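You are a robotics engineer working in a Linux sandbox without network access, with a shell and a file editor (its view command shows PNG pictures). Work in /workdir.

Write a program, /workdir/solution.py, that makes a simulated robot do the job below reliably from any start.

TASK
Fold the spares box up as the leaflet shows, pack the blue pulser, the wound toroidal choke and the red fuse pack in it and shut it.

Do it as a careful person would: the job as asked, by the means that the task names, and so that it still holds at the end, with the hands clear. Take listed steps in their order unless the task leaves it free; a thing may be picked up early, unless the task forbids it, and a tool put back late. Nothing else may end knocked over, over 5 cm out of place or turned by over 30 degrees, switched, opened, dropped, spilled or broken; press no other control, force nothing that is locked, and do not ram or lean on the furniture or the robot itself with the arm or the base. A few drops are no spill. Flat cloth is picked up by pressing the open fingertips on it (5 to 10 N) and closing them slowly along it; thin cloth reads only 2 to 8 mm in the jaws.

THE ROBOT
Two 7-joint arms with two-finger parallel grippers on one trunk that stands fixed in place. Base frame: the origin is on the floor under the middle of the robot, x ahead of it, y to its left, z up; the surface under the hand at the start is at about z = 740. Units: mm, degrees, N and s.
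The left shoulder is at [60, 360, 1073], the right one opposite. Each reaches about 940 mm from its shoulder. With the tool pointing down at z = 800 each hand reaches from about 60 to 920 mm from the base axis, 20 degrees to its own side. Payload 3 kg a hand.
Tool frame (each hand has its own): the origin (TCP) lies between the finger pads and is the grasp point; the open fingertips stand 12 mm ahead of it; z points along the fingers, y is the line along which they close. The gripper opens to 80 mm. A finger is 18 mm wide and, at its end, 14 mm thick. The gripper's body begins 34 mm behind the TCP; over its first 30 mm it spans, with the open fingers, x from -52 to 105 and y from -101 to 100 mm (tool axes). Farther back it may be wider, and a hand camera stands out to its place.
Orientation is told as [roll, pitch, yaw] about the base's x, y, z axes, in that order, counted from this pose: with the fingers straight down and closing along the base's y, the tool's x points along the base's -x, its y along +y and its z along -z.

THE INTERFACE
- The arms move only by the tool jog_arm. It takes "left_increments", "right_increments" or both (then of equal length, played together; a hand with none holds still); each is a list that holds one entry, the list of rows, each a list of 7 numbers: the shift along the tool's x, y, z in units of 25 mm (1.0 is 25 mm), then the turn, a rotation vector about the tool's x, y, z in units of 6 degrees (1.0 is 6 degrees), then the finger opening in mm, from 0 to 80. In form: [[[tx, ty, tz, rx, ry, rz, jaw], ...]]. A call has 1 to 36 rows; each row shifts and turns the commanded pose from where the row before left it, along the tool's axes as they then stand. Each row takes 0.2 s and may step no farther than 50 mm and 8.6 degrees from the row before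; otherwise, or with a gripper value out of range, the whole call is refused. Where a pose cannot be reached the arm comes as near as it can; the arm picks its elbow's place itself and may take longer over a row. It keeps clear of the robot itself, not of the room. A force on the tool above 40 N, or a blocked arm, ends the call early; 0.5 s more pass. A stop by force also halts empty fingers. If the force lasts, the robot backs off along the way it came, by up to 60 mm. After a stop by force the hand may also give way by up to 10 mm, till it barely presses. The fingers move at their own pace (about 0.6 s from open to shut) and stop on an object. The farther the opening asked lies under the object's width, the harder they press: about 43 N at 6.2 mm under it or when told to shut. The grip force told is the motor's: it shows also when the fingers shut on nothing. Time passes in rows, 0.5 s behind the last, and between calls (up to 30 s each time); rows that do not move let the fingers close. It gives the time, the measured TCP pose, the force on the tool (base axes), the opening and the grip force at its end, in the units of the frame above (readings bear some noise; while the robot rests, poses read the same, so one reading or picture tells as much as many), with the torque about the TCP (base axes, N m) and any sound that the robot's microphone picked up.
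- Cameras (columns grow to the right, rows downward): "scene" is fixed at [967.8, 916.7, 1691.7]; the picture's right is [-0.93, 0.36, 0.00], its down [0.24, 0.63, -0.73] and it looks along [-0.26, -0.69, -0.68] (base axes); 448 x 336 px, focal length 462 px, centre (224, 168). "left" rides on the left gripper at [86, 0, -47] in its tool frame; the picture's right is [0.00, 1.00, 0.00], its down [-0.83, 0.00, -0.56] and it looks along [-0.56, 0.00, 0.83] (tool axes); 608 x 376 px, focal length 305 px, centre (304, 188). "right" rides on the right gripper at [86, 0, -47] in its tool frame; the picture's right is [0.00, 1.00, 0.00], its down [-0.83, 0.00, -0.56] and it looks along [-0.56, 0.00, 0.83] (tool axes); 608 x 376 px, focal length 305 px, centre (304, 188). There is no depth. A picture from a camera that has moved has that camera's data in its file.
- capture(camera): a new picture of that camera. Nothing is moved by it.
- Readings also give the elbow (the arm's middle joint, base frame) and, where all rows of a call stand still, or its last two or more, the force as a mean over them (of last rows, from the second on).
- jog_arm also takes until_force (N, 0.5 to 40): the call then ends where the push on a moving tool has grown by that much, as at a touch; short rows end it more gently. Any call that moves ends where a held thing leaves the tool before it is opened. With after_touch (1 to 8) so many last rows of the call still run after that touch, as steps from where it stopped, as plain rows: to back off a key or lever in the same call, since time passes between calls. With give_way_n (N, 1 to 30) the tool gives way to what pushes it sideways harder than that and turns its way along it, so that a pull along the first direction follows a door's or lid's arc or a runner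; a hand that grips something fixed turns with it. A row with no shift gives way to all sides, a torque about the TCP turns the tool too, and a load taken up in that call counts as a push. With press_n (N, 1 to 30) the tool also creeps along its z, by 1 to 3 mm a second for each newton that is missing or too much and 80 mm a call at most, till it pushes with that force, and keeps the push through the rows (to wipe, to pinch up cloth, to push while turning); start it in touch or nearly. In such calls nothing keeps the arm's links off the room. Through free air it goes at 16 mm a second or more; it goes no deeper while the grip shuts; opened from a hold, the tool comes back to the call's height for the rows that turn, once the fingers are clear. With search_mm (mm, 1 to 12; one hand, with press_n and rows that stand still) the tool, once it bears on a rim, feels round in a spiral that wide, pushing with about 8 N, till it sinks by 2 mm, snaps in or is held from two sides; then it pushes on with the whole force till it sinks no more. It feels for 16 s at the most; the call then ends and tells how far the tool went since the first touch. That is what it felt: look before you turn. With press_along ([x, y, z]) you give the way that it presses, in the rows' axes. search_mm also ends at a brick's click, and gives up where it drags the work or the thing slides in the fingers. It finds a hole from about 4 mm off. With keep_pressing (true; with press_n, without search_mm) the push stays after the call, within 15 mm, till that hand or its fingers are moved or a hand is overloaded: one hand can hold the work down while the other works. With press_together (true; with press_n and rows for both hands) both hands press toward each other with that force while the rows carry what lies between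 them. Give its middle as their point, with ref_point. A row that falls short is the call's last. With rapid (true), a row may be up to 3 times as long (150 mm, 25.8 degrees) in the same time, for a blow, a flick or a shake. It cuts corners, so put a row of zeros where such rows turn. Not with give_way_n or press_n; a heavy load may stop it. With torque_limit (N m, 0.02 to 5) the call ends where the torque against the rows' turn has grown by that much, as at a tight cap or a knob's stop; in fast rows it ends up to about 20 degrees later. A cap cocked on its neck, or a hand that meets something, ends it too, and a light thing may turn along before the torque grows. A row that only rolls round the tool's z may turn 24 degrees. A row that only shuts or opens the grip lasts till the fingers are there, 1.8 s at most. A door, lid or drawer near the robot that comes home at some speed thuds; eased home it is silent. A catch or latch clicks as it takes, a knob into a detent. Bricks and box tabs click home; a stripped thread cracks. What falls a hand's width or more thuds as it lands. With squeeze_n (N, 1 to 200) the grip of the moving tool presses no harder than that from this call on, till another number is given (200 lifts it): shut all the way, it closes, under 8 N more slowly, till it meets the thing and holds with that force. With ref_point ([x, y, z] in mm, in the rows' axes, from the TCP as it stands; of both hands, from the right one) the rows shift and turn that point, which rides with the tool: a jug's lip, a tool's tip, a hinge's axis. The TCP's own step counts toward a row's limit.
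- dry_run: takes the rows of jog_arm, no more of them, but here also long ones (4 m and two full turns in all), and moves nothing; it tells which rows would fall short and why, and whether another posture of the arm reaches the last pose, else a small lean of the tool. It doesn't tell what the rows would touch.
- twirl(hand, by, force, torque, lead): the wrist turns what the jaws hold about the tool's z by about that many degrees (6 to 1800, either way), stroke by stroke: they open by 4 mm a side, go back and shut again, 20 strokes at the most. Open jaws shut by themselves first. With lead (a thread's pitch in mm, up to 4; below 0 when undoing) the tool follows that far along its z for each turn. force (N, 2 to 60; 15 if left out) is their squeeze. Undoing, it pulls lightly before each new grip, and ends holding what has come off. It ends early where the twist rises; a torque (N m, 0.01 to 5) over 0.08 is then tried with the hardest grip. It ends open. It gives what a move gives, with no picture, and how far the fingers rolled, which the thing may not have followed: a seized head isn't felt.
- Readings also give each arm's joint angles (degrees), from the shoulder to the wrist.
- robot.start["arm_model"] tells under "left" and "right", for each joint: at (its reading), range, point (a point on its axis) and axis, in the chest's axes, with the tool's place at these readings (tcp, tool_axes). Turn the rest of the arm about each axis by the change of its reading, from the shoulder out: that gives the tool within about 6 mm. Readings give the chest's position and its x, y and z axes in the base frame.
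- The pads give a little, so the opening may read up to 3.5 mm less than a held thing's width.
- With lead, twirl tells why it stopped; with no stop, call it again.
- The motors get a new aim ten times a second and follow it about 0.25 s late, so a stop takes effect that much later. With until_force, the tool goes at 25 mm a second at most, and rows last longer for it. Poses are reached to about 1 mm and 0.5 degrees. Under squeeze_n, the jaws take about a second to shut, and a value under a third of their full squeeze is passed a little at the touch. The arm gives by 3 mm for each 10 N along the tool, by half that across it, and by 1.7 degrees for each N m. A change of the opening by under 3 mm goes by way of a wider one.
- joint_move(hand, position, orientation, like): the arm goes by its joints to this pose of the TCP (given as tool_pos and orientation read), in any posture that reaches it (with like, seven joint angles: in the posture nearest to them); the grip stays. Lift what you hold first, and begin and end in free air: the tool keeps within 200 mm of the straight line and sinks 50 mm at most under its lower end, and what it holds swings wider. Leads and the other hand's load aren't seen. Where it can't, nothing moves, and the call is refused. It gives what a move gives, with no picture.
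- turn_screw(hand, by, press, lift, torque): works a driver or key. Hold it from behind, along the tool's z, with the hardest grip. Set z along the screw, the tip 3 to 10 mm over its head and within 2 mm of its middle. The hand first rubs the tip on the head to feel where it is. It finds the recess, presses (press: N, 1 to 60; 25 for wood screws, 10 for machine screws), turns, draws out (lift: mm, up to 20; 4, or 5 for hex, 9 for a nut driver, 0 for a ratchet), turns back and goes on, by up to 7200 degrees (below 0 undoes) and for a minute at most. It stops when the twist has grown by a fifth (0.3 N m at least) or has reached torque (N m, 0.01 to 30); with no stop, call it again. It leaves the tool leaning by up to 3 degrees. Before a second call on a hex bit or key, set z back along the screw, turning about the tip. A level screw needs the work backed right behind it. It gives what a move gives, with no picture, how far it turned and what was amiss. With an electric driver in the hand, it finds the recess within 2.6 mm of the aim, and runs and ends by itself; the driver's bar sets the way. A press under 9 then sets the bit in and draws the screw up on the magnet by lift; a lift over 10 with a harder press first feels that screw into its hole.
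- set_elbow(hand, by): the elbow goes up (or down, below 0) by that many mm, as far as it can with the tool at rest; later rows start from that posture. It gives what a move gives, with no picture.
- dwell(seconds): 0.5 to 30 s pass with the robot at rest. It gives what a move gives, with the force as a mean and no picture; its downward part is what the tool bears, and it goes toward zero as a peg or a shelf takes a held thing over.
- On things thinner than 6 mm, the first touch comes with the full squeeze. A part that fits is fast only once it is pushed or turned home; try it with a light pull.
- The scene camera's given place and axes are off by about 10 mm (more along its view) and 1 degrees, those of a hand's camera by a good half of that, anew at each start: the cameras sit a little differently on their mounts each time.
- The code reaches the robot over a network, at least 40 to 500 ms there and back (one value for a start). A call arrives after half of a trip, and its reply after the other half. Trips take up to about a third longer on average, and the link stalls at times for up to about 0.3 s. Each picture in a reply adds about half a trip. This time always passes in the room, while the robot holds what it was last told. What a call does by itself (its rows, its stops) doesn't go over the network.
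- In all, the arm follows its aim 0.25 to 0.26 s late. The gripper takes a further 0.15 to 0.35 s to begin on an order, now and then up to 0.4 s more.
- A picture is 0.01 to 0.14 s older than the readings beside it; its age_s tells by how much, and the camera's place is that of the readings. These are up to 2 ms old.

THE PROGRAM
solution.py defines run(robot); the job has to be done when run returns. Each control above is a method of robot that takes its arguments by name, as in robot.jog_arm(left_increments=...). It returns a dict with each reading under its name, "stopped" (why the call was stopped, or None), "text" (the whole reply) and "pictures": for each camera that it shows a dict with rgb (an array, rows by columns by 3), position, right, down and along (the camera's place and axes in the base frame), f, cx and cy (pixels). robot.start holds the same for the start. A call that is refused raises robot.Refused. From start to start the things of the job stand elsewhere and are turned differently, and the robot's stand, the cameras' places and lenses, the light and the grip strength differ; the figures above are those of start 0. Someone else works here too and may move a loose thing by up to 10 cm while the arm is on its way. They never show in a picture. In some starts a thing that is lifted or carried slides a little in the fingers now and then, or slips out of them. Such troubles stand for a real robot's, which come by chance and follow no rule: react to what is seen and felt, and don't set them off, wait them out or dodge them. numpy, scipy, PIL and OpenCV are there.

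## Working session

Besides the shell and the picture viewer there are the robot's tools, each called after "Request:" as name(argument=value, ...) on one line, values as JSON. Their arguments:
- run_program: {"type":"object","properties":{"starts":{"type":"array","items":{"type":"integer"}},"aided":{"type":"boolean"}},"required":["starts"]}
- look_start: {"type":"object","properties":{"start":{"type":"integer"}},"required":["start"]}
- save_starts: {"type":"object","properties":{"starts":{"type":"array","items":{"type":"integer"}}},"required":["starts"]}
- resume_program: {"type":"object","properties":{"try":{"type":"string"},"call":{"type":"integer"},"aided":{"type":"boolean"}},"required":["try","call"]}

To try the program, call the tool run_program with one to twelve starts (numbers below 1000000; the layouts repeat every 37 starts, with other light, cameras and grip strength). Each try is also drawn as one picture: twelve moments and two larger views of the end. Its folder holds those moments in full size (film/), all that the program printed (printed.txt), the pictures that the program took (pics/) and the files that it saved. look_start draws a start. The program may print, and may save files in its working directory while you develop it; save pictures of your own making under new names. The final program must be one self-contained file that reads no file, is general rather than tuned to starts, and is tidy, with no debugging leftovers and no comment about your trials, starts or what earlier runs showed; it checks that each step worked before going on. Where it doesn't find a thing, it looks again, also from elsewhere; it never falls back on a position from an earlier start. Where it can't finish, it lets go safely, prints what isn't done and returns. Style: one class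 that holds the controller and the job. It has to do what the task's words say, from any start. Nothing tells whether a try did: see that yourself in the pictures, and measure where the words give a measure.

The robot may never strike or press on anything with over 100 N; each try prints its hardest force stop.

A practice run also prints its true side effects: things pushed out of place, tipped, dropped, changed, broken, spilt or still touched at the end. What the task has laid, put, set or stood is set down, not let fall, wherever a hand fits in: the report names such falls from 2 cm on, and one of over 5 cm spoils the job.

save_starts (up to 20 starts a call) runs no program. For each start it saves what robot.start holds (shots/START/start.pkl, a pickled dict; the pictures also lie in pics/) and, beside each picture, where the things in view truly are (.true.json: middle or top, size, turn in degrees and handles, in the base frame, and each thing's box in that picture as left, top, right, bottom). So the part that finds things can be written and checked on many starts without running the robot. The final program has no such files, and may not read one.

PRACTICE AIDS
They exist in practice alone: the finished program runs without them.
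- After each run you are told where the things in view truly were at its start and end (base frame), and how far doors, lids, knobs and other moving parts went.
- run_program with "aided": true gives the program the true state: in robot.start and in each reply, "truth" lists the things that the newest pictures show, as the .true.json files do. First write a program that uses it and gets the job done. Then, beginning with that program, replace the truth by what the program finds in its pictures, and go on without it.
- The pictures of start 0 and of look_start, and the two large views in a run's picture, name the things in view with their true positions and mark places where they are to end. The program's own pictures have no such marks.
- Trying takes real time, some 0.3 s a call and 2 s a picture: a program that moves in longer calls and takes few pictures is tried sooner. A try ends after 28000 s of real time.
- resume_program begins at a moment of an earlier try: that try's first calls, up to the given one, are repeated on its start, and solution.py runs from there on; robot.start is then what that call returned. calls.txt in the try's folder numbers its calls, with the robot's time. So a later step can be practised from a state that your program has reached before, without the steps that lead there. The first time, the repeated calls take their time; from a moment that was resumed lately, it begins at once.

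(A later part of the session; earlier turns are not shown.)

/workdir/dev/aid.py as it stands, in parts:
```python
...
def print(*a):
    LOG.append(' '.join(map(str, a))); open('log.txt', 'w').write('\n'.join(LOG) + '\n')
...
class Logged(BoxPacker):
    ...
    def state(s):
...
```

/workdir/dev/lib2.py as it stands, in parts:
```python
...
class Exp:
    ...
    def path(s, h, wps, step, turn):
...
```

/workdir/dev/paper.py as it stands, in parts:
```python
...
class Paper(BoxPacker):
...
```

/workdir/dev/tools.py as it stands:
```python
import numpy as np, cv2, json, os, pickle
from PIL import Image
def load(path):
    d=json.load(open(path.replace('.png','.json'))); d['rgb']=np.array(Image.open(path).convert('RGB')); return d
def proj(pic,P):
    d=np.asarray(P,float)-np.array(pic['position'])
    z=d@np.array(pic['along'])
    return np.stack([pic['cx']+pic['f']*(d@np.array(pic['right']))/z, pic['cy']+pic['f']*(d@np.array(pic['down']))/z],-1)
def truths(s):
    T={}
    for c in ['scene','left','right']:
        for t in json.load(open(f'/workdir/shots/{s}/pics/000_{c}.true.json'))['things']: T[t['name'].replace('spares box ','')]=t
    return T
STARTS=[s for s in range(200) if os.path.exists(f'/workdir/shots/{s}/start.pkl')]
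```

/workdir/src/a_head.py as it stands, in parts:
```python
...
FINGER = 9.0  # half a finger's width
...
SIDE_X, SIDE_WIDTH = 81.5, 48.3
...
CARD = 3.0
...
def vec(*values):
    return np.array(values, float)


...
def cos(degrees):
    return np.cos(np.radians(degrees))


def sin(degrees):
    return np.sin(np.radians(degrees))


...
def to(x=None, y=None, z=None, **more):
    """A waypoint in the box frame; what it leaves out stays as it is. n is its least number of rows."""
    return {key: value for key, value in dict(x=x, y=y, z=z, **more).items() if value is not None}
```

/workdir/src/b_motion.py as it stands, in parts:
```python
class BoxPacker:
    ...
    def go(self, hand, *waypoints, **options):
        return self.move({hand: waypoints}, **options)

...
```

```bash
cd /workdir && sed -n 80,120p dev/paper.py; cat dev/PP dev/F; cat > /tmp/t1.py <<'E'
import sys; sys.argv=['x']; sys.path.insert(0,'/workdir/dev')
import paper
from paper import *
np.set_printoptions(precision=0,suppress=True,linewidth=200)
for n in [n for n in STARTS if n<37 or n==44]:
    s=Paper(n); L=s.true_leaflet; e=np.linspace(L[2],L[3],30)
    print(n,'org',s.origin[:2],round(s.yaw),s.lid_hand[0],'top',L[2][:2],L[3][:2],'dmin',round(np.linalg.norm((e-s.origin)[:,:2],axis=1).min()),'R',s.aim['right'][:4]-(0,0,740,0),'L',s.aim['left'][:4]-(0,0,740,0))
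E
python3 /tmp/t1.py
```

```text
    for st,P,o,ang in s.track:
        for h in HANDS: P[h][2]=max(P[h][2],743.2+9*sin(np.hypot(*P[h][4:6]))) if P[h][2]<740.5 else P[h][2]
        a,b=(armpts(s,h,P[h]) for h in HANDS); key=(tuple(o),tuple(ang.values()))
        if key!=last: CP=cardpts(s,o,ang); last=key
        m={'a':np.linalg.norm(a[:,None]-b,axis=2).min()-130,'R':710-max(s.stretch(h,P[h]) for h in HANDS),
           'h':min(handd(s,P[h],handpts(s,P[s.other(h)])) for h in HANDS)-10,'c':min(handd(s,P[h],CP) for h in HANDS)-3 if st not in('FWlo','shut') else 9,
           'f':min(np.linalg.norm(q[:24,None]-(CP if LF is None else np.r_[CP,LF]),axis=2).min() for q in (a,b))-70 if st!='shut' else 9,
           'L':min(handd(s,P[h],LF) for h in HANDS)-25 if LF is not None else 9}
        for k,v in m.items():
            if v<res.get((st,k),(0,))[0]: res[st,k]=(v,P,o)
    print(n,int(s.yaw),int(s.box_axes[:,1]@(s.origin-s.first_origin)),' '.join(f"{st}:{k}{v[0]:.0f}" for (st,k),v in res.items() if v[0]<-1),'|',*s.notes)
    if len(sys.argv)>3:
        for k,v in res.items(): s.origin=v[2]; k[1] in sys.argv[3] and v[0]<-4 and print('  ',k,round(v[0]),s.in_box(v[1][s.lid_hand]),s.in_box(v[1][s.tray_hand]))
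cd /workdir; dev/P "$(cat dev/ALL)" | sed 's/ RW:c-1//; s/ packr:c-1//; s/ shut:h-[5-8]//; s/ pack.:L-\([0-9]\|1[0-4]\)\b//g; s/ .R[12]\?0\/1\?[0-9]+[0-9]\( \|$\)/ /g; s/ .R[12]\?0\/1\?[0-9]+[0-9]\( \|$\)/ /g'
#!/bin/bash
cd /workdir; export OMP_NUM_THREADS=1 OPENBLAS_NUM_THREADS=1
L=${1:-1,4,5,10,13,14,15,16,19,20,21,22,23,25,26,27,28,31,33,35,44}
python3 dev/fake.py $(echo $L | tr , '\n' | awk 'NR%2' | paste -sd,) > /tmp/f1 2>&1 &
python3 dev/fake.py $(echo $L | tr , '\n' | awk 'NR%2==0' | paste -sd,) > /tmp/f2 2>&1; wait; cat /tmp/f1 /tmp/f2 | sort -n
0 org [618.  92.] -38 l top [ 822. -346.] [1086.  -20.] dmin 434 R [ 537. -188.  326.  180.] L [605. 219. 302. 180.]
1 org [553.  31.] -91 l top [ 378. -415.] [ 798. -422.] dmin 449 R [ 564. -345.  318.  180.] L [628. 152. 303. 180.]
2 org [456. 159.] -43 l top [ 714. -205.] [989. 112.] dmin 433 R [ 652. -165.  298.  180.] L [567. 390. 326. 180.]
3 org [572.  82.] -59 l top [ 780. -285.] [1077.   12.] dmin 407 R [ 622. -291.  292.  180.] L [587. 332. 240. 180.]
4 org [505. -14.] -90 l top [ 303. -416.] [ 722. -445.] dmin 415 R [ 423. -357.  303.  180.] L [484.  35. 262. 180.]
5 org [511.   4.] -66 l top [ 418. -438.] [ 838. -431.] dmin 440 R [ 565. -326.  258.  180.] L [554. 132. 313. 180.]
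6 org [543.  48.] -58 l top [ 772. -392.] [1054.  -79.] dmin 465 R [ 501. -154.  236.  180.] L [460. 251. 237. 180.]
8 org [548.  30.] -43 l top [ 736. -375.] [1033.  -78.] dmin 419 R [ 588. -305.  263.  180.] L [578. 194. 292. 180.]
9 org [583.  85.] -36 l top [ 713. -333.] [1015.  -41.] dmin 391 R [ 636. -262.  237.  180.] L [578. 255. 308. 180.]
10 org [465.  26.] -86 l top [ 307. -420.] [ 727. -420.] dmin 446 R [ 448. -333.  235.  180.] L [549. 108. 223. 180.]
11 org [593.  61.] -19 l top [ 815. -307.] [1096.    6.] dmin 411 R [ 503. -232.  241.  180.] L [490. 294. 298. 180.]
12 org [555.  99.] -55 l top [ 757. -366.] [1021.  -40.] dmin 449 R [ 543. -227.  267.  180.] L [532. 201. 287. 180.]
13 org [489.  21.] -77 l top [ 376. -382.] [ 796. -382.] dmin 403 R [ 572. -386.  319.  180.] L [574. 129. 296. 180.]
14 org [489. -16.] -71 l top [ 431. -407.] [ 847. -465.] dmin 395 R [ 483. -269.  317.  180.] L [576. 134. 224. 180.]
15 org [566. -26.] -110 r top [ 451. -464.] [ 871. -486.] dmin 444 R [ 495. -444.  284.  180.] L [484.  38. 225. 180.]
16 org [505. -58.] -69 l top [ 304. -475.] [ 723. -446.] dmin 402 R [ 493. -387.  318.  180.] L [479.  78. 268. 180.]
17 org [503.  60.] -24 l top [ 815. -257.] [1080.   69.] dmin 442 R [ 552. -124.  232.  180.] L [610. 273. 297. 180.]
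18 org [608. 199.] -48 l top [ 890. -175.] [1177.  132.] dmin 462 R [ 611. -207.  233.  180.] L [535. 293. 260. 180.]
19 org [517. -79.] -102 l top [ 337. -552.] [ 754. -501.] dmin 447 R [ 401. -327.  283.  180.] L [612.   7. 287. 180.]
20 org [504. -36.] -112 r top [ 394. -423.] [ 812. -467.] dmin 397 R [ 466. -268.  328.  180.] L [669. 130. 299. 180.]
21 org [513.  12.] -72 l top [ 335. -460.] [ 750. -394.] dmin 438 R [ 562. -337.  270.  180.] L [480.  68. 256. 180.]
22 org [417.   5.] -65 l top [ 297. -405.] [ 717. -412.] dmin 412 R [ 536. -384.  282.  180.] L [481.  60. 260. 180.]
23 org [525.   0.] -70 l top [ 459. -438.] [ 879. -453.] dmin 440 R [ 560. -361.  226.  180.] L [644. 126. 239. 180.]
24 org [611. 152.] -62 l top [ 874. -207.] [1176.   85.] dmin 441 R [ 512. -206.  223.  180.] L [522. 303. 283. 180.]
25 org [541. -37.] -80 l top [ 319. -409.] [ 738. -438.] dmin 386 R [ 426. -310.  251.  180.] L [406.  62. 297. 180.]
26 org [500.  29.] -80 l top [ 277. -438.] [ 693. -380.] dmin 432 R [ 460. -360.  266.  180.] L [515. 144. 240. 180.]
27 org [665.  41.] 84 l top [ 509. -401.] [ 929. -423.] dmin 450 R [ 506. -271.  305.  180.] L [646. 187. 324. 180.]
28 org [538.   7.] -75 l top [ 370. -397.] [ 790. -419.] dmin 413 R [ 517. -266.  299.  180.] L [569. 212. 285. 180.]
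29 org [605.  80.] -15 l top [ 702. -369.] [1014.  -88.] dmin 399 R [ 534. -221.  287.  180.] L [531. 203. 287. 180.]
30 org [506.  39.] -77 l top [ 780. -266.] [1102.    4.] dmin 410 R [ 519. -256.  243.  180.] L [604. 210. 244. 180.]
31 org [417. -20.] -66 l top [ 343. -432.] [ 760. -381.] dmin 400 R [ 487. -274.  320.  180.] L [657. 158. 246. 180.]
32 org [547.   3.] -16 l top [ 733. -367.] [1030.  -70.] dmin 393 R [ 610. -273.  320.  180.] L [567. 186. 309. 180.]
33 org [404.   2.] -67 l top [ 439. -402.] [ 859. -387.] dmin 405 R [ 405. -267.  256.  180.] L [680. 157. 235. 180.]
34 org [578.  49.] -32 l top [ 719. -402.] [1016. -105.] dmin 419 R [ 575. -215.  245.  180.] L [590. 198. 302. 180.]
35 org [564. -86.] 68 l top [ 349. -469.] [ 768. -440.] dmin 367 R [ 502. -467.  269.  180.] L [407.  50. 299. 180.]
36 org [588. 109.] -45 l top [ 767. -385.] [1048.  -73.] dmin 464 R [ 567. -184.  241.  180.] L [502. 242. 294. 180.]
44 org [473.  16.] -102 r top [ 460. -408.] [ 880. -393.] dmin 423 R [ 465. -254.  276.  180.] L [480.  68. 287. 180.]
```

```bash
cd /workdir && dev/G 097_start51 1 58 230 | grep -v '^#[0-9]* \(station\|rise\)' | cut -c1-230 | tail -60
```

```text
#6 part pulser True [-0. 0.4 -1.1] least0.6
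#6 part choke True [-0.8 -1. 7.] least0.6
#6 part pack True [-0.6 -0.5 0.4] least0.6
yaw 289 [488.9 -17. 740.] left 1 err[-0.1 -1. -0.2] 
#8 joint_move left [22. 38. 0. 92. 0. 50. -139.]
#9 slide_blank t33 A[-33.3 243.8 3.5] F[0 0 1] w60 B[34.1 5.5 3.5] F[-1 0 0] w60 | box=[0 5]0t0 // stopped in row 12 (right hand): 
#10 slide_blank t36 A[-35.6 279.9 11.3] F[0 0 0] w60 B[35. 40.4 12.5] F[0 1 0] w60 | box=[0 37]0t0
#13 fit q0.87 err[-0. -0.1 -0.2] 
#13 part choke True [-2.1 -1.3 7.] least0.86
#15 hold_and_reach t46 A[-126.9 0.3 69.1] F[-1 -1 0] w30 B[30.4 -0.2 70.7] F[2 0 0] w80 | 
#16 hold_and_reach t48 A[-125.5 -0.2 6.5] F[-1 0 0] w30 B[30.9 -0.1 4.2] F[3 -4 17] w80 | 
#17 fold_panel t51 A[-145.4 0.6 0.5] F[0 0 2] w30 | 
#18 bear_on t52 A[-143.8 0.9 0.3] F[0 -1 -1] w30 | // stopped in row 3 (left hand): th
#19 bear_on t55 A[-138. 0.1 0.4] F[-10 1 0] w30 B[31.5 1.7 4.1] F[3 -5 21] w80 | box=[1 2]0t0
#20 bear_on t57 A[-137.8 -0. 0.4] F[-14 1 3] w30 | 
#21 lift_edge t59 A[-125.3 0.7 31.1] F[-17 -1 8] w30 | box=[3 2]0t0 LS=39
#22 lift_edge t61 A[-147.7 0.2 1.6] F[0 0 0] w30 | box=[-2 2]0t0 LS=14
#23 fold_panel t64 A[-145.5 2.2 50.2] F[-1 -1 -1] w30 | LS=33
#26 fit q0.87 err[-0.4 -1.2 -0.4] 
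#28 hold_and_reach t73 B[123.9 -1.4 67.3] F[0 1 0] w30 A[-33.3 -2.1 69.8] F[0 1 -1] w80 | 
#29 hold_and_reach t76 B[126.2 -0.3 7.5] F[-1 0 0] w30 A[-32.3 0. 4.7] F[-4 -6 21] w80 | 
#30 fold_panel t78 B[144.3 -0.9 0.8] F[-1 0 -1] w30 | box=[0 1]0t0
#31 bear_on t80 B[137.7 0.1 0.6] F[11 0 0] w30 | box=[-1 2]0t0
#32 lift_edge t83 B[122.7 0.5 32.1] F[-1 -1 0] w30 | RS=5
#33 lift_edge t85 B[146.5 -0.1 3.1] F[0 0 -1] w30 | box=[2 2]0t0
#34 skim_table t86 B[145.7 1.6 0.4] F[0 -1 3] w30 | 
#35 skim_table t87 B[145.8 1.5 0.4] F[-2 1 3] w30 | 
#36 skim_table t88 B[145.9 1.3 0.4] F[-3 -1 4] w30 | 
#37 skim_table t89 B[146. 1.3 0.4] F[-2 0 2] w30 | 
#38 bear_on t91 B[139.3 -0.1 0.4] F[15 0 3] w30 | box=[1 2]0t0
#39 lift_edge t93 B[125.7 0.2 30.8] F[6 0 2] w30 | RS=46
#40 lift_edge t96 B[148. -0.1 0.6] F[1 0 0] w30 | box=[4 2]0t0 RS=19
#41 fold_panel t104 B[58.5 1.9 19.2] F[10 -1 5] w30 | box=[4 3]0t0 RS=153 RF=-52 RB=-52
#42 fold_panel t108 B[144.4 1.6 47.7] F[1 1 0] w30 | RS=87 RF=-25 RB=-25
#45 fit q0.85 err[0.4 -1.3 -0.3] 
#45 part choke True [-0.3 -0.4 3.] least0.86
#45 part pack True [-1.3 0.1 -0.1] least0.86
#46 joint_move right [22. 18. 2. 126. -1. 36. -85.]
#48 hold_and_reach t118 A[-139.2 1. 68.8] F[0 -1 1] w31 B[46.2 3.5 69.5] F[0 0 1] w80 | 
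#49 hold_and_reach t121 A[-136.4 1.4 7.7] F[0 1 -1] w31 B[47.2 1.9 2.9] F[3 -3 17] w80 | 
#50 fold_panel t125 A[-76.8 2.1 33.6] F[0 1 -1] w31 | box=[27 2]1t0 LS=72 // stopped in row 17 (left hand): the arm was blocked (hand on something outside); the commanded pose is now the measured one
left q[8. 30. 26. 137. 30. 1. -72.] e[276. 296. 1308.] right q[30. 37. 2. 119. -4. 24. -73.] e[279. -229. 1277.]
#51 fold_panel t127 A[-76.7 -0.2 31.8] F[1 0 0] w31 B[47.2 2.1 3.2] F[1 1 1] w80 | box=[29 2]2t0 LS=68 // stopped in row 6 (left hand): the arm was blocked (hand on something outside); the commanded pose is now the measured one
left q[8. 30. 26. 137. 30. 0. -72.] e[277. 293. 1310.] right q[30. 37. 3. 119. -4. 25. -73.] e[278. -232. 1276.]
#52 fold_panel t135 A[-102.6 -0.8 40.1] F[-1 0 0] w31 B[47.9 2.5 3.3] F[5 -3 17] w80 | box=[30 2]1t0 LS=59 // the left forearm leant on something, up to 28 N
#53 fold_panel t136 A[-144.7 -0.6 49.] F[0 0 0] w31 |
#56 fit // q0.68 err[-1.8 3.8 -1.2] RS102/86
#58 hold_and_reach t144 A[-116.6 0. 69.2] F[0 0 1] w31 B[46.2 1.5 70.6] F[-1 0 0] w80 | 
```

View /workdir/runs/097_start51/film.png

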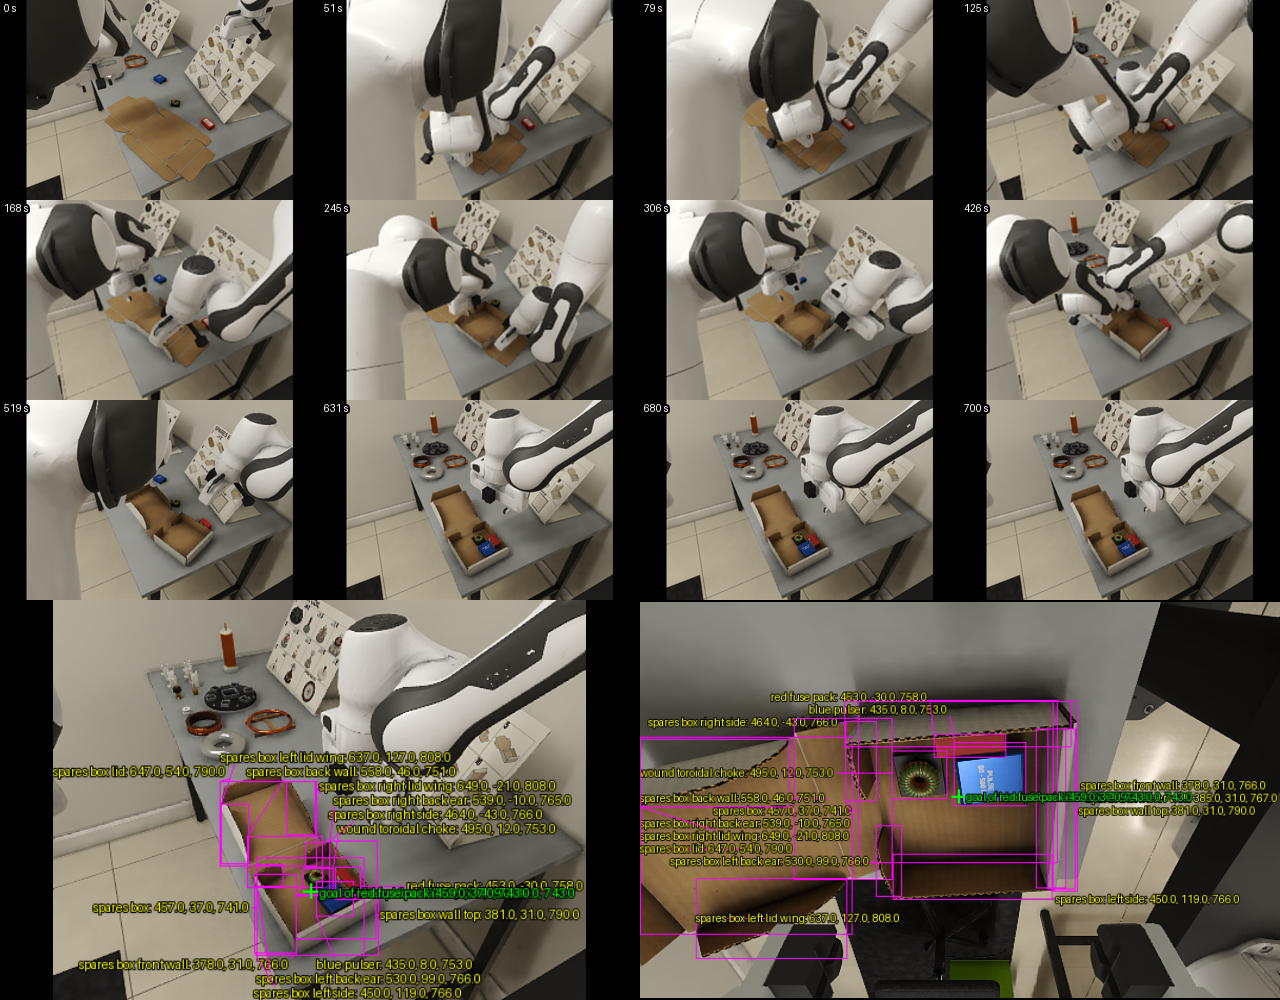

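```bash
cd /workdir && ls runs/097_start51/film runs/097_start51/pics | head -40; cat runs/097_start51/pics/*scene*.json | head -c 600; echo; dev/E 097_start51 left 46 62;  dev/G 097_start51 58 70 230
```

```text
runs/097_start51/film:
00_0s.png
01_51s.png
02_79s.png
03_125s.png
04_168s.png
05_245s.png
06_306s.png
07_426s.png
08_519s.png
09_631s.png
10_680s.png
11_700s.png

runs/097_start51/pics:
000_left.json
000_left.png
000_right.json
000_right.png
000_scene.json
000_scene.png
003_left.json
003_left.png
004_right.json
004_right.png
007_left.json
007_left.png
008_right.json
008_right.png
016_left.json
016_left.png
017_right.json
017_right.png
033_left.json
033_left.png
034_right.json
034_right.png
058_left.json
058_left.png
059_right.json
{"position": [31.2, 239.9, 1394.7], "right": [-0.4616, -0.8871, 0.0], "down": [-0.5889, 0.3064, -0.7479], "along": [0.6634, -0.3452, -0.6638], "f": 347.3, "cx": 224.0, "cy": 168.0, "age_s": 0.122}{"position": [31.2, 239.9, 1394.7], "right": [-0.4616, -0.8871, 0.0], "down": [-0.5889, 0.3064, -0.7479], "along": [0.6634, -0.3452, -0.6638], "f": 347.3, "cx": 224.0, "cy": 168.0, "age_s": 0.11}{"position": [31.2, 239.9, 1394.7], "right": [-0.4616, -0.8871, 0.0], "down": [-0.5889, 0.3064, -0.7479], "along": [0.6634, -0.3452, -0.6638], "f": 347.3, "cx": 224.0, "cy": 168.0, "age_s": 0.128}{"position": 
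47 station [ 39   8 -10 141   3  31 -44] [484 124 868 109   0   0] e [ 167  291 1374] out -8 L 397
48 hold_and_ [ 38  18  -8 140   6  23 -47] [485 127 809 109   0   0] e [ 204  264 1350] out -12 L 400
49 hold_and_ [ 37  28  -6 137  12  15 -51] [486 124 748 109   0   0] e [ 240  234 1315] out -16 L 414
50 fold_pane [  8  30  26 137  30   1 -72] [506  68 774 109  -6  19] e [ 275  294 1310] out 65 L 415
52 fold_pane [ -2  29  32 142  16  -1 -63] [495  92 780 109  -6  19] e [ 275  325 1317] out 77 L 388
53 fold_pane [ 28  20   0 141   0  20 -43] [481 132 789 109   0   0] e [ 223  272 1342] out 0 L 396
54 rise [ 28   8   0 141   0  31 -43] [483 133 870 109   0   0] e [ 169  302 1375] out 0 L 392
57 station [ 30  13   2 133  -1  34 -39] [501  83 870 109   0   0] e [ 189  282 1363] out 2 L 433
58 hold_and_ [ 30  21   2 133  -2  26 -38] [501  81 809 109   0   0] e [ 224  262 1337] out 4 L 436
59 hold_and_ [ 30  27   2 132  -2  21 -38] [500  83 767 109   0   0] e [ 248  249 1316] out 4 L 441
60 fold_pane [ 11  36  23 131   9   1 -52] [521  25 758 109  -7  19] e [ 296  280 1284] out 66 L 446
61 fold_pane [ 26  22   4 137  -3  21 -39] [491 108 788 109   0   0] e [ 233  269 1334] out 7 L 416
62 rise [ 25  10   5 138  -1  32 -40] [491 109 871 109   0   0] e [ 180  296 1370] out 4 L 410
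#58 hold_and_reach t144 A[-116.6 0. 69.2] F[0 0 1] w31 B[46.2 1.5 70.6] F[-1 0 0] w80 | 
#59 hold_and_reach t146 A[-118.7 0.4 27.2] F[0 0 1] w31 B[46.2 1.4 3.1] F[4 -6 18] w80 | 
#60 fold_panel t154 A[-56.8 0.9 18.3] F[-13 -1 8] w30 | box=[5 2]1t0 LS=147 LF=-29 LB=-29
#61 fold_panel t158 A[-145. -0.4 47.7] F[0 0 0] w31 | LS=83 LF=-12 LB=-12
#62 rise t159 A[-145.9 -0.3 130.7] F[0 0 0] w31 B[44. -1.3 130.8] F[0 -1 0] w80 | box=[4 1]1t0
#64 fit q0.83 err[-0.2 -0.6 -0.2] 
#65 station t168 A[-31.4 114.1 129.4] F[-1 1 -1] w71 B[-82.6 -109.9 129.9] F[0 -1 0] w57 | box=[-1 0]0t0
#66 hold_and_reach t169 B[-82.4 -108.7 68.9] F[0 0 0] w57 A[-28.5 115.8 71.1] F[0 0 1] w71 | 
#67 hold_and_reach t171 B[-82.8 -110.8 11.] F[0 0 -1] w57 A[-28. 116.1 5.5] F[-6 -4 18] w71 | box=[0 1]0t0
#68 fold_ear t180 B[-17. -85.2 23.1] F[0 1 0] w32 | box=[1 2]0t0 LS=76 LF=89
#69 fold_ear t181 B[-39.3 -112.4 23.6] F[0 0 0] w32 | LF=85
#70 rise t182 A[-28. 115.3 129.4] F[0 0 -1] w71 B[-38. -116.5 128.2] F[1 -1 0] w32 | box=[1 1]0t0
```

View /workdir/runs/097_start51/film/03_125s.png

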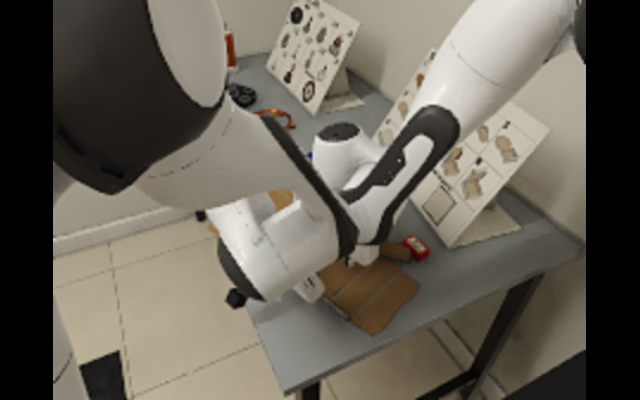

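```bash
cd /workdir && grep -h -B0 -A1 'blocked (hand on something outside' runs/0[789]*/log.txt | grep -v '^--' | sed 's/  */ /g' | cut -c1-130 | tail -40; grep -l 'forearm leant' runs/0[789]*/log.txt; grep -h 'leant' runs/09*/log.txt | sed 's/  */ /g' | cut -c1-200
```

```text
#37 fold_panel t97 A[-58.2 3. 24.3] F[-2 1 5] w30 | box=[5 4]-0t0 LS=140 LF=-12 LB=-12 el=4 // stopped in row 23 (left hand): the 
folding the first side: a hand was stopped
#38 fold_panel t94 A[-58.7 3. 24.2] F[-1 0 6] w30 | box=[4 4]-0t0 LS=139 LF=-11 LB=-12 el=4 // stopped in row 23 (left hand): the 
left q[-18. 33. 27. 139. 5. -3. -51.] e[ 290. 397. 1300.] right q[ 33. 76. 20. 45. -22. 62. -83.] e[ 319. -160. 1075.]
#33 fold_panel t91 A[-56.1 2.3 22.9] F[-3 0 5] w30 | box=[5 2]1t0 LS=142 LF=-20 LB=-20 el=4 // stopped in row 28 (left hand): the 
left q[-18. 33. 27. 139. 4. -4. -49.] e[ 293. 399. 1297.] right q[ 33. 75. 20. 46. -22. 61. -83.] e[ 318. -163. 1080.]
#245 shut_lid t540 B[ 9. -93.5 66.4] F[ 0 0 -1] w30 | // stopped in row 8 (left hand): the arm was blocked (hand on something outs
left q[ 44. 23. -4. 126. 44. 34. -115.] e[ 209. 229. 1333.] right q[ 161. -29. -125. 151. 44. -13. -80.] e[ 264. -359. 1330.]
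#50 fold_panel t125 A[-76.8 2.1 33.6] F[ 0 1 -1] w31 | box=[27 2]1t0 LS=72 el=3 // stopped in row 17 (left hand): the arm was bloc
left q[ 8. 30. 26. 137. 30. 1. -72.] e[ 276. 296. 1308.] right q[ 30. 37. 2. 119. -4. 24. -73.] e[ 279. -229. 1277.]
#51 fold_panel t127 A[-76.7 -0.2 31.8] F[1 0 0] w31 B[47.2 2.1 3.2] F[1 1 1] w80 | box=[29 2]2t0 LS=68 // stopped in row 6 (left h
left q[ 8. 30. 26. 137. 30. 0. -72.] e[ 277. 293. 1310.] right q[ 30. 37. 3. 119. -4. 25. -73.] e[ 278. -232. 1276.]
runs/072_start19/log.txt
runs/078_start13/log.txt
runs/081_start25/log.txt
runs/089_start19/log.txt
runs/092_start4/log.txt
runs/095_start4/log.txt
runs/095_start51/log.txt
runs/095_start58/log.txt
runs/095_start60/log.txt
runs/095_start63/log.txt
runs/095_start65/log.txt
runs/095_start70/log.txt
runs/097_start51/log.txt
#159 rise t450 B[ 78.2 -53.4 152.3] F[ 0 0 -1] w39 | er=7 flipr=9 // the right forearm leant on something, up to 66 N // stopped in row 5 (right hand): the arm was blocked (forearm on something outsid
#160 rise t451 A[-49.2 245.7 202.3] F[0 1 0] w60 B[ 81.6 -58.1 155. ] F[0 0 1] w39 | // the right forearm leant on something, up to 25 N // stopped in row 3 (right hand): the arm was blocked (forearm 
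#161 let_go t453 A[-49.5 245.7 202.2] F[ 0 -1 0] w70 | // the right forearm leant on something, up to 5 N
#162 let_go t454 B[ 81.6 -57.8 155.1] F[0 0 0] w69 | // the right forearm leant on something, up to 5 N
#163 rise t456 B[ 81.3 -59. 157.9] F[ 1 -1 0] w69 | // the right forearm leant on something, up to 46 N // stopped in row 2 (right hand): the arm was blocked (forearm on something outside); the comman
#164 rise t457 A[-51.4 240.2 203.2] F[0 0 0] w70 B[ 83.8 -63.3 160.5] F[0 0 0] w69 | // the right forearm leant on something, up to 20 N // stopped in row 3 (right hand): the arm was blocked (forearm 
#223 travel t548 B[142.5 -23.2 258.3] F[1 0 0] w50 | er=4 // the right forearm leant on something, up to 73 N // stopped in row 4 (right hand): the arm was blocked (forearm on something outside); the 
#230 travel t558 B[160.9 -35.5 254.7] F[ 0 -1 1] w50 | box=[-2 1]-0t0 // the right forearm leant on something, up to 182 N // stopped in row 4 (right hand): the arm was blocked (forearm on something o
#237 travel t567 B[170.4 -40.2 259.3] F[0 0 0] w50 | box=[-1 1]-0t0 // the right forearm leant on something, up to 61 N // stopped in row 3 (right hand): the arm was blocked (forearm on something outs
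#293 shut_lid t671 A[-25.2 262.8 200.1] F[0 0 1] w40 B[ 27.1 -106.2 197.4] F[ 0 0 -1] w50 | er=6 // the right forearm leant on something, up to 36 N // stopped in row 1 (right hand): the arm was block
#294 set_elbow right [ 74. -17. -42. 159. -64. 18. 71.] // the right forearm leant on something, up to 5 N
#295 shut_lid t674 A[-24.8 262.4 200.2] F[0 0 0] w40 B[ 28.1 -106.3 196.4] F[-1 0 0] w50 | // the right forearm leant on something, up to 32 N // stopped in row 1 (right hand): the arm was blocked (fo
#296 set_elbow right [ 74. -17. -43. 159. -65. 18. 72.] // the right forearm leant on something, up to 4 N
#297 shut_lid t676 A[-24.7 262.1 200.2] F[0 1 1] w40 B[ 29.8 -105.4 194.9] F[-1 0 0] w50 | // the right forearm leant on something, up to 30 N // stopped in row 1 (right hand): the arm was blocked; th
#298 let_go t678 A[-24.6 261.8 200.4] F[0 0 1] w70 | // the right forearm leant on something, up to 8 N
#306 shut_lid t694 A[-24.4 266.1 199.2] F[-1 1 0] w40 B[ 25.6 -110.4 196.7] F[ 0 -1 0] w50 | // the right forearm leant on something, up to 52 N // stopped in row 1 (right hand): the arm was blocked; 
#307 shut_lid t696 A[-23.2 264.7 199. ] F[ 0 -1 0] w40 B[ 26.2 -110.6 194.4] F[0 0 0] w50 | // the right forearm leant on something, up to 56 N // stopped in row 1 (right hand): the arm was blocked (f
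#311 shut_lid t710 B[ 24.1 -143.4 29.9] F[ 0 -1 0] w30 | box=[ 1 -5]0t0 RB=126 LID=112 er=11 // the right forearm leant on something, up to 40 N // stopped in row 5 (right hand): the arm was blocked (
#313 shut_lid t713 B[ 25.6 -141.9 27.4] F[1 0 0] w30 A[-26.1 27.2 135.9] F[1 0 0] w40 | box=[ 2 -5]0t0 LID=114 // the right forearm leant on something, up to 21 N // stopped in row 6 (right hand): the
#314 set_elbow right [ -32. 36. 59. 152. -124. 35. 118.] // the right forearm leant on something, up to 12 N
#315 shut_lid t716 B[ 25.5 -144.1 33. ] F[0 0 0] w30 A[-26. 26.6 136.2] F[1 0 1] w40 | box=[ 3 -5]0t0 // the right forearm leant on something, up to 32 N // stopped in row 6 (right hand): the arm was 
#319 rise t723 A[-23.5 26.5 199.4] F[0 0 0] w70 B[ 22.3 -145.7 135.9] F[ 0 0 -1] w70 | LB=84 LID=64 LW=99 RW=98 FL=65 er=7 flipr=9 // the right forearm leant on something, up to 171 N // stopped in ro
#321 rise t727 A[-26.5 26.3 200.7] F[1 0 0] w70 B[ 24.5 -143.9 187.3] F[0 0 0] w70 | RB=85 // the right forearm leant on something, up to 31 N // stopped in row 6 (right hand): the arm was blocked (fo
#328 shut_lid t741 A[-27.1 261.2 200. ] F[0 0 0] w40 B[ 26. -107.1 199.3] F[0 0 0] w50 | // the right forearm leant on something, up to 34 N // stopped in row 1 (right hand): the arm was blocked (fore
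#330 shut_lid t744 A[-26.6 260.7 199. ] F[1 0 1] w40 B[ 27.3 -106.8 197.8] F[ 0 0 -1] w50 | er=6 // the right forearm leant on something, up to 28 N // stopped in row 1 (right hand): the arm was block
#331 shut_lid t745 A[-26.9 260.7 199.3] F[ 0 1 -1] w40 B[ 27.1 -107.1 196.3] F[0 0 1] w50 | // the right forearm leant on something, up to 36 N // stopped in row 1 (right hand): the arm was blocked (f
#332 let_go t746 A[-26.6 260.4 199.3] F[-1 0 0] w70 | // the right forearm leant on something, up to 12 N
#333 let_go t748 B[ 26.8 -106.6 197.1] F[0 0 0] w70 | // the right forearm leant on something, up to 16 N
#334 set_elbow right [-112. 17. 144. 160. -62. 18. 69.] // the right forearm leant on something, up to 19 N
#246 rise t632 A[-25.9 -32.7 186.6] F[-2 1 0] w40 B[ 23.5 -140.1 178.2] F[-1 -1 0] w30 | el=2 er=8 flipr=9 // the right forearm leant on something, up to 90 N // stopped in row 4 (right hand): the arm
#247 set_elbow right [-66. 31. 105. 151. -48. 45. 57.] // the right forearm leant on something, up to 29 N // stopped (right hand): the arm was blocked (forearm on something outside); the commanded po
#248 rise t635 A[-25.4 -32.3 182.6] F[ 0 -1 0] w40 B[ 25.4 -138.1 177.1] F[ 0 -1 0] w30 | // the right forearm leant on something, up to 25 N // stopped in row 6 (right hand): the arm was blocked (for
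#249 set_elbow right [-86. 15. 127. 154. -26. 34. 42.] // the right forearm leant on something, up to 21 N
#240 shut_lid t547 A[-24.8 283.5 200.8] F[-1 0 0] w40 B[ 27.4 -107.5 198.5] F[0 0 0] w50 | er=6 // the right forearm leant on something, up to 23 N // stopped in row 1 (right hand): the arm was blocke
#241 shut_lid t548 A[-25.2 283.7 200.5] F[0 0 0] w40 B[ 27.8 -107.3 196.9] F[0 0 1] w50 | // the right forearm leant on something, up to 19 N // stopped in row 1 (right hand): the arm was blocked; the
#242 shut_lid t550 A[-25. 283.6 200.5] F[-1 -1 0] w40 B[ 28.3 -107.5 196.5] F[0 0 0] w50 | // the right forearm leant on something, up to 31 N // stopped in row 1 (right hand): the arm was blocked (fo
#253 shut_lid t574 B[ 24.7 -144. 32.9] F[0 0 1] w30 | er=11 // the right forearm leant on something, up to 31 N // stopped in row 5 (right hand): the arm was blocked (forearm on something outside); th
#256 shut_lid t578 B[ 24.1 -143.7 35.8] F[ 1 0 -1] w30 A[-27. 25.9 135.2] F[ 1 -1 -1] w39 | // the right forearm leant on something, up to 29 N // stopped in row 7 (right hand): the arm was blocked (f
#257 set_elbow left [ 10. 26. 26. 114. 8. 56. -131.] // the right forearm leant on something, up to 5 N
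#259 shut_lid t581 B[ 25.1 -143.4 49.3] F[1 0 0] w30 A[-25.8 26.2 135.2] F[-1 0 1] w39 | // the right forearm leant on something, up to 33 N // stopped in row 6 (right hand): the arm was blocked (fore
#263 rise t588 A[-25.2 24.8 177.5] F[0 1 0] w70 B[ 20.9 -141.9 122. ] F[-1 -1 0] w70 | er=8 flipr=9 // the right forearm leant on something, up to 68 N // stopped in row 4 (right hand): the arm was bl
#265 rise t591 A[-25.2 24.7 197.8] F[1 0 0] w70 B[ 25.5 -141.5 152. ] F[0 0 0] w70 | // the right forearm leant on something, up to 68 N // stopped in row 6 (right hand): the arm was blocked (forearm 
#266 set_elbow right [-92. 15. 127. 160. -36. 25. 46.] // the right forearm leant on something, up to 15 N
#272 shut_lid t605 A[-26.2 279.7 198.2] F[1 0 0] w40 B[ 27.4 -109.2 198.4] F[0 0 0] w50 | er=5 // the right forearm leant on something, up to 56 N // stopped in row 1 (right hand): the arm was blocked
#274 shut_lid t607 A[-26.2 279.6 198.2] F[-1 0 0] w40 B[ 27.6 -108.6 197.5] F[ 1 0 -1] w50 | // the right forearm leant on something, up to 37 N // stopped in row 1 (right hand): the arm was blocked (
#276 shut_lid t610 A[-26.4 279.7 198.2] F[0 1 1] w40 B[ 28.3 -108.8 197.1] F[ 0 -1 0] w50 | // the right forearm leant on something, up to 38 N // stopped in row 1 (right hand): the arm was blocked (f
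#210 travel t540 B[ 169.6 -116.2 255.2] F[0 0 0] w50 | // the right forearm leant on something, up to 86 N // stopped in row 4 (right hand): the arm was blocked (forearm on something outside); the com
#238 shut_lid t522 A[-29.2 278. 206.5] F[0 0 0] w40 B[ 26.6 -108. 199. ] F[0 1 0] w50 | er=6 // the right forearm leant on something, up to 33 N // stopped in row 1 (right hand): the arm was blocked; 
#60 hold_and_reach t181 A[ 87.7 105.1 128.4] F[1 0 0] w63 B[ 24.4 -116. 129.9] F[1 0 0] w70 | er=9 // the right forearm leant on something, up to 128 N // stopped in row 1 (right hand): the arm was bl
#52 fold_panel t135 A[-102.6 -0.8 40.1] F[-1 0 0] w31 B[47.9 2.5 3.3] F[ 5 -3 17] w80 | box=[30 2]1t0 LS=59 // the left forearm leant on something, up to 28 N
```

```bash
cd /workdir && cat dev/X; for r in 4 53 58 63 65 31 70 50 60; do dev/E 097_start$r left 20 66 | grep fold_pane | awk '{print}' | grep -E ' (1[5-9]|20)\] e' | head -1 | sed "s/^/$r: /"; done; python3 - <<'E'
import pickle
s=pickle.load(open('/workdir/shots/14/start.pkl','rb'))
print([j['range'] for j in s['arm_model']['left']['joints']] if 'joints' in s['arm_model']['left'] else s['arm_model']['left'].keys())
E
cat > /tmp/x1.py <<'E'
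hand='left'; width=SIDE_WIDTH; lean=20; hinge=vec(-SIDE_X,0); outward=vec(-1,0)
def across(distance, z, tilt=0, **more):
    lx, ly = tilt * outward
    return to(*(hinge + outward * distance), z, lx=lx, ly=ly, **more)
def under_edge(angle):
    return across(FINGER + (width - 4) * cos(angle), max(2.5, (width - 4) * sin(angle) - 6.5), np.interp(angle, (12, 60), (0, min(lean, 10))))
def on_face(angle, **more):
    radius, off = .66 * width, CARD / 2 + FINGER * abs(sin(angle + lean))
    return across(radius * cos(angle) + off * sin(angle), radius * sin(angle) - off * cos(angle), lean, **more)
first=float(np.clip(s.angle['left side'] - 15, 12, 60))
path = [dict(under_edge(first), n=3)] + [under_edge(a) for a in np.linspace(first, 76, 8)[1:]]
sweep = np.linspace(95, 156, 2 + int(156 - 95) // 15)
s.go(hand,*path); print(np.round(s.reading['left_joint angles']))
for a in sweep:
    s.go(hand,on_face(a, n=2 if a < 135 else 5)); s.robot.capture(camera='right'); print(a,np.round(s.reading['left_joint angles']),s.reading['left_torque'], s.state())
E
dev/X /tmp/x1.py Logged 097_start51 49
```

```text
#!/bin/bash
# X file class run call
cd /workdir; f=$1; shift; dev/mk "exec($(python3 -c "print(repr(open('$f').read()))"), dict(globals(), s=s))" "$@"
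4: 47 fold_pane [  4  37  27 127  11  11 -76] [532  40 757  90   0  20] e [ 307  306 1279] out 78 L 464
53: 46 fold_pane [ 16  37  20 128  10   1 -48] [523   7 757 111  -7  18] e [ 294  265 1280] out 59 L 457
58: 40 fold_pane [ -2  36  27 134  -6   1 -47] [532  75 758 108  -6  19] e [ 307  330 1284] out 81 L 432
63: 36 fold_pane [ -4  34  32 140   9   0 -67] [493  83 758 100  -4  20] e [ 296  333 1298] out 91 L 401
65: 41 fold_pane [  6  36  24 130  19   4 -70] [544  68 756 105  -5  19] e [ 302  303 1284] out 70 L 452
31: 42 fold_pane [ 12  30  25 147   6 -12 -41] [431  45 758 114  -8  18] e [ 272  279 1308] out 70 L 363
70: 40 fold_pane [ 10  29  21 151 -11 -14 -29] [420  69 757 113  -8  18] e [ 273  292 1311] out 59 L 344
50: 41 fold_pane [ -2  34  30 138   9   0 -65] [506  81 757 103  -4  19] e [ 298  327 1294] out 86 L 411
60: 41 fold_pane [  5  36  24 131   8   1 -55] [543  62 757 110  -7  19] e [ 304  306 1283] out 71 L 446
dict_keys(['at', 'range', 'point', 'axis', 'slides', 'tcp', 'tool_axes'])
```

Request:
resume_program(try="097_start51", call=49, aided=true)

```text
start 51: the program ran to its end; ended at 136 s after 13 calls; force stops 2, the hardest at 40 N; side effects: kitbox is still touched; kitbox left side is still touched; picture: runs/098_start51/film.png
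truly, at the start (base frame, mm): spares box middle [489.0, -16.0, 741.0], turned -71.0 degrees; blue pulser middle [856.0, -173.0, 750.0], turned 107.0 degrees; spares box inside top [491.0, -16.0, 743.0], turned -71.0 degrees; wound toroidal choke middle [654.0, -154.0, 750.0], turned -127.0 degrees; red fuse pack middle [476.0, -209.0, 750.0], turned 5.0 degrees; spares box left lid wing middle [652.0, 140.0, 741.0], turned to 0.0 degrees (shut 90.0, open 0.0); leaflet middle [644.0, -399.0, 873.0], turned 172.0 degrees; spares box left back ear middle [552.0, 117.0, 741.0], turned to 0.0 degrees (shut 90.0, open 0.0); spares box lid middle [680.0, 49.0, 741.0], turned to 0.0 degrees (shut 90.0, open 0.0); spares box back wall middle [587.0, 17.0, 741.0], turned to -0.0 degrees (shut 90.0, open 0.0); spares box lid flap middle [768.0, 79.0, 741.0], turned to 0.0 degrees (shut 90.0, open 0.0); spares box left side middle [455.0, 83.0, 741.0], turned to 0.0 degrees (shut 90.0, open 0.0); spares box right lid wing middle [714.0, -40.0, 741.0], turned to 0.0 degrees (shut 90.0, open 0.0); spares box right back ear middle [621.0, -83.0, 741.0], turned to 0.0 degrees (shut 90.0, open 0.0); spares box left front ear middle [356.0, 49.0, 741.0], turned to -0.0 degrees (shut 90.0, open 0.0); spares box right side middle [524.0, -116.0, 741.0], turned to 0.0 degrees (shut 90.0, open 0.0)
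truly, at the end (base frame, mm): spares box middle [548.0, -49.0, 741.0], turned -69.0 degrees; blue pulser middle [856.0, -173.0, 750.0], turned 107.0 degrees; spares box inside top [550.0, -48.0, 743.0], turned -69.0 degrees; red fuse pack middle [476.0, -210.0, 750.0], turned 6.0 degrees; spares box right side middle [578.0, -126.0, 766.0], turned to 86.2 degrees (shut 90.0, open 0.0); spares box front wall middle [452.0, -86.0, 742.0], turned to 0.0 degrees (shut 90.0, open 0.0); spares box left back ear middle [611.0, 75.0, 763.0], turned to 0.1 degrees (shut 90.0, open 0.0); spares box back wall middle [645.0, -12.0, 741.0], turned to 0.0 degrees (shut 90.0, open 0.0); spares box left front ear middle [417.0, 0.0, 763.0], turned to -0.0 degrees (shut 90.0, open 0.0); spares box wall top middle [427.0, -96.0, 742.0], turned to 0.0 degrees (shut 90.0, open 0.0); spares box right front ear middle [487.0, -174.0, 765.0], turned to -22.9 degrees (shut 90.0, open 0.0); spares box right back ear middle [676.0, -101.0, 765.0], turned to -24.7 degrees (shut 90.0, open 0.0); spares box inner wall middle [401.0, -105.0, 742.0], turned to 0.0 degrees (shut 90.0, open 0.0); spares box lid middle [736.0, 24.0, 741.0], turned to -0.0 degrees (shut 90.0, open 0.0); spares box left lid wing middle [705.0, 114.0, 742.0], turned to 0.2 degrees (shut 90.0, open 0.0); spares box right lid wing middle [773.0, -64.0, 742.0], turned to 0.1 degrees (shut 90.0, open 0.0)
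truly, parts that move: spares box left lid wing turns from 90 (shut) to 0 (open) degrees: 0 at the start, 0 to 0.3 on the way, 0.2 at the end; spares box left back ear turns from 90 (shut) to 0 (open) degrees: 0 at the start, 0 to 0.1 on the way, 0.1 at the end; spares box lid turns from 90 (shut) to 0 (open) degrees: 0 at the start, -0.1 to 0 on the way, -0 at the end; spares box back wall turns from 90 (shut) to 0 (open) degrees: -0 at the start, -0 to 0.1 on the way, 0 at the end; spares box lid flap turns from 90 (shut) to 0 (open) degrees: 0 at the start, 0 to 0.1 on the way, 0.1 at the end; spares box left side turns from 90 (shut) to 0 (open) degrees: 0 at the start, 0 to 107.6 on the way, 61.8 at the end; spares box right lid wing turns from 90 (shut) to 0 (open) degrees: 0 at the start, 0 to 0.1 on the way, 0.1 at the end; spares box right back ear turns from 90 (shut) to 0 (open) degrees: 0 at the start, -51.5 to 0.2 on the way, -24.7 at the end
```

```bash
cd /workdir && sed 's/  */ /g' runs/098*/log.txt | cut -c1-220
```

```text
#50 <module> t124 A[-101.6 0.8 36.8] F[-4 1 -3] w31 | box=[-1 0]0t0 LS=77 RS=87 RF=-25 RB=-25
[ 26. 25. 6. 138. 20. 11. -59.]
#51 <module> t125 A[-89. 0.9 33.8] F[-4 0 -1] w31 | box=[-1 1]0t0 LS=96 el=3
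95.0 [ 5. 30. 28. 139. 30. -0. -74.] [0.06, 0.0, -0.02] 
#53 <module> t126 A[-81.3 1.7 33.4] F[-4 0 -1] w31 | LS=108
107.2 [ 7. 30. 27. 138. 30. 0. -73.] [0.05, 0.0, -0.09] 
#55 <module> t127 A[-77.2 1.8 33.3] F[ 0 -1 -1] w31 | box=[24 3]1t0 LS=75 // stopped in row 2 (left hand): the arm was blocked (hand on something outside); the commanded pose is now the measured one
left q[ 7. 30. 26. 137. 30. 0. -72.] e[ 274. 293. 1309.] right q[ 30. 37. 2. 119. -4. 24. -73.] e[ 280. -232. 1278.]
#56 <module> t129 A[-73.7 -0.9 30.9] F[-3 0 1] w31 B[47.4 2. 3. ] F[ 6 -4 22] w80 | box=[25 4]1t0 LS=77
119.4 [ 8. 31. 26. 137. 30. 0. -71.] [0.03, 0.02, 0.08] 
#58 <module> t131 A[-66.2 -0.6 28.4] F[-2 0 3] w31 | LS=91
131.6 [ 7. 32. 26. 136. 23. -0. -66.] [-0.02, -0.02, 0.03] 
#60 <module> t132 A[-65. -0.4 28.1] F[0 0 0] w31 | box=[39 5]2t0 LS=69 // stopped in row 3 (left hand): the arm was blocked (hand on something outside); the commanded pose is now the measured one
left q[ 7. 32. 26. 136. 23. 0. -66.] e[ 286. 295. 1300.] right q[ 30. 37. 3. 119. -4. 24. -73.] e[ 279. -232. 1279.]
#61 <module> t134 A[-63. -0.2 26.5] F[0 1 0] w31 B[47. 2. 3.3] F[ 0 -1 2] w80 | box=[45 6]2t0 LS=64 // stopped in row 7 (left hand): the arm was blocked (hand on something outside); the commanded pose is now the measured
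left q[ 8. 32. 26. 135. 23. 0. -66.] e[ 285. 293. 1299.] right q[ 30. 37. 3. 119. -4. 25. -73.] e[ 278. -233. 1276.]
#62 <module> t136 A[-62.1 -0.1 25.8] F[-1 0 -1] w31 B[47.3 2.2 3.3] F[0 0 1] w80 | box=[48 5]2t0 LS=62 RF=-23 // the left forearm leant on something, up to 19 N // stopped in row 6 (left hand): the arm was blocked (forea
left q[ 8. 32. 26. 135. 22. 0. -66.] e[ 284. 292. 1299.] right q[ 30. 37. 3. 119. -4. 25. -73.] e[ 282. -229. 1278.]
^^^^^^^^^^^^^^^^^^^^^^^^^^^^^^^^^^^^^^^^^^^^^^^^^^^^^^^^^^^^^^^^^^^^^^^^^^^^^^^^^^^^^^^^^^^^^^^^^^^^^^^^^^^^^^^^^^^^^^^^^^^^^^^^^^^^^^^^^^^^^^^^^^^^^^^^^^^^^^^^^^^^^^^^^^^^^^^^^^^^^^^^^^^^^^^^^^^^^^^^^^^^^^^^^^^^^^^^^^^^
 File "<string>", line 15, in <module>
 File "solution.py", line 340, in go
 return self.move({hand: waypoints}, **options)
 ~~~~~~~~~^^^^^^^^^^^^^^^^^^^^^^^^^^^^^^
 File "solution.py", line 330, in move
 raise InterruptedError('a hand was stopped' if stop else 'a hand could not reach its place')
InterruptedError: a hand was stopped
```

```bash
cd /workdir && ls runs/098_start51/pics | grep png | tail -7; python3 - <<'E'
import cv2,glob,numpy as np
f=sorted(glob.glob('/workdir/runs/098_start51/pics/*right.png'))[-4:]
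I=[cv2.imread(x) for x in f]
F=cv2.imread('/workdir/runs/098_start51/film.png')[600:]
F=cv2.resize(F,(1216,380))
cv2.imwrite('/workdir/pics/a.png',np.vstack([np.hstack(I[:2]),np.hstack(I[2:]),F]))
E
```

```text
069_right.png
071_right.png
074_right.png
077_right.png
```

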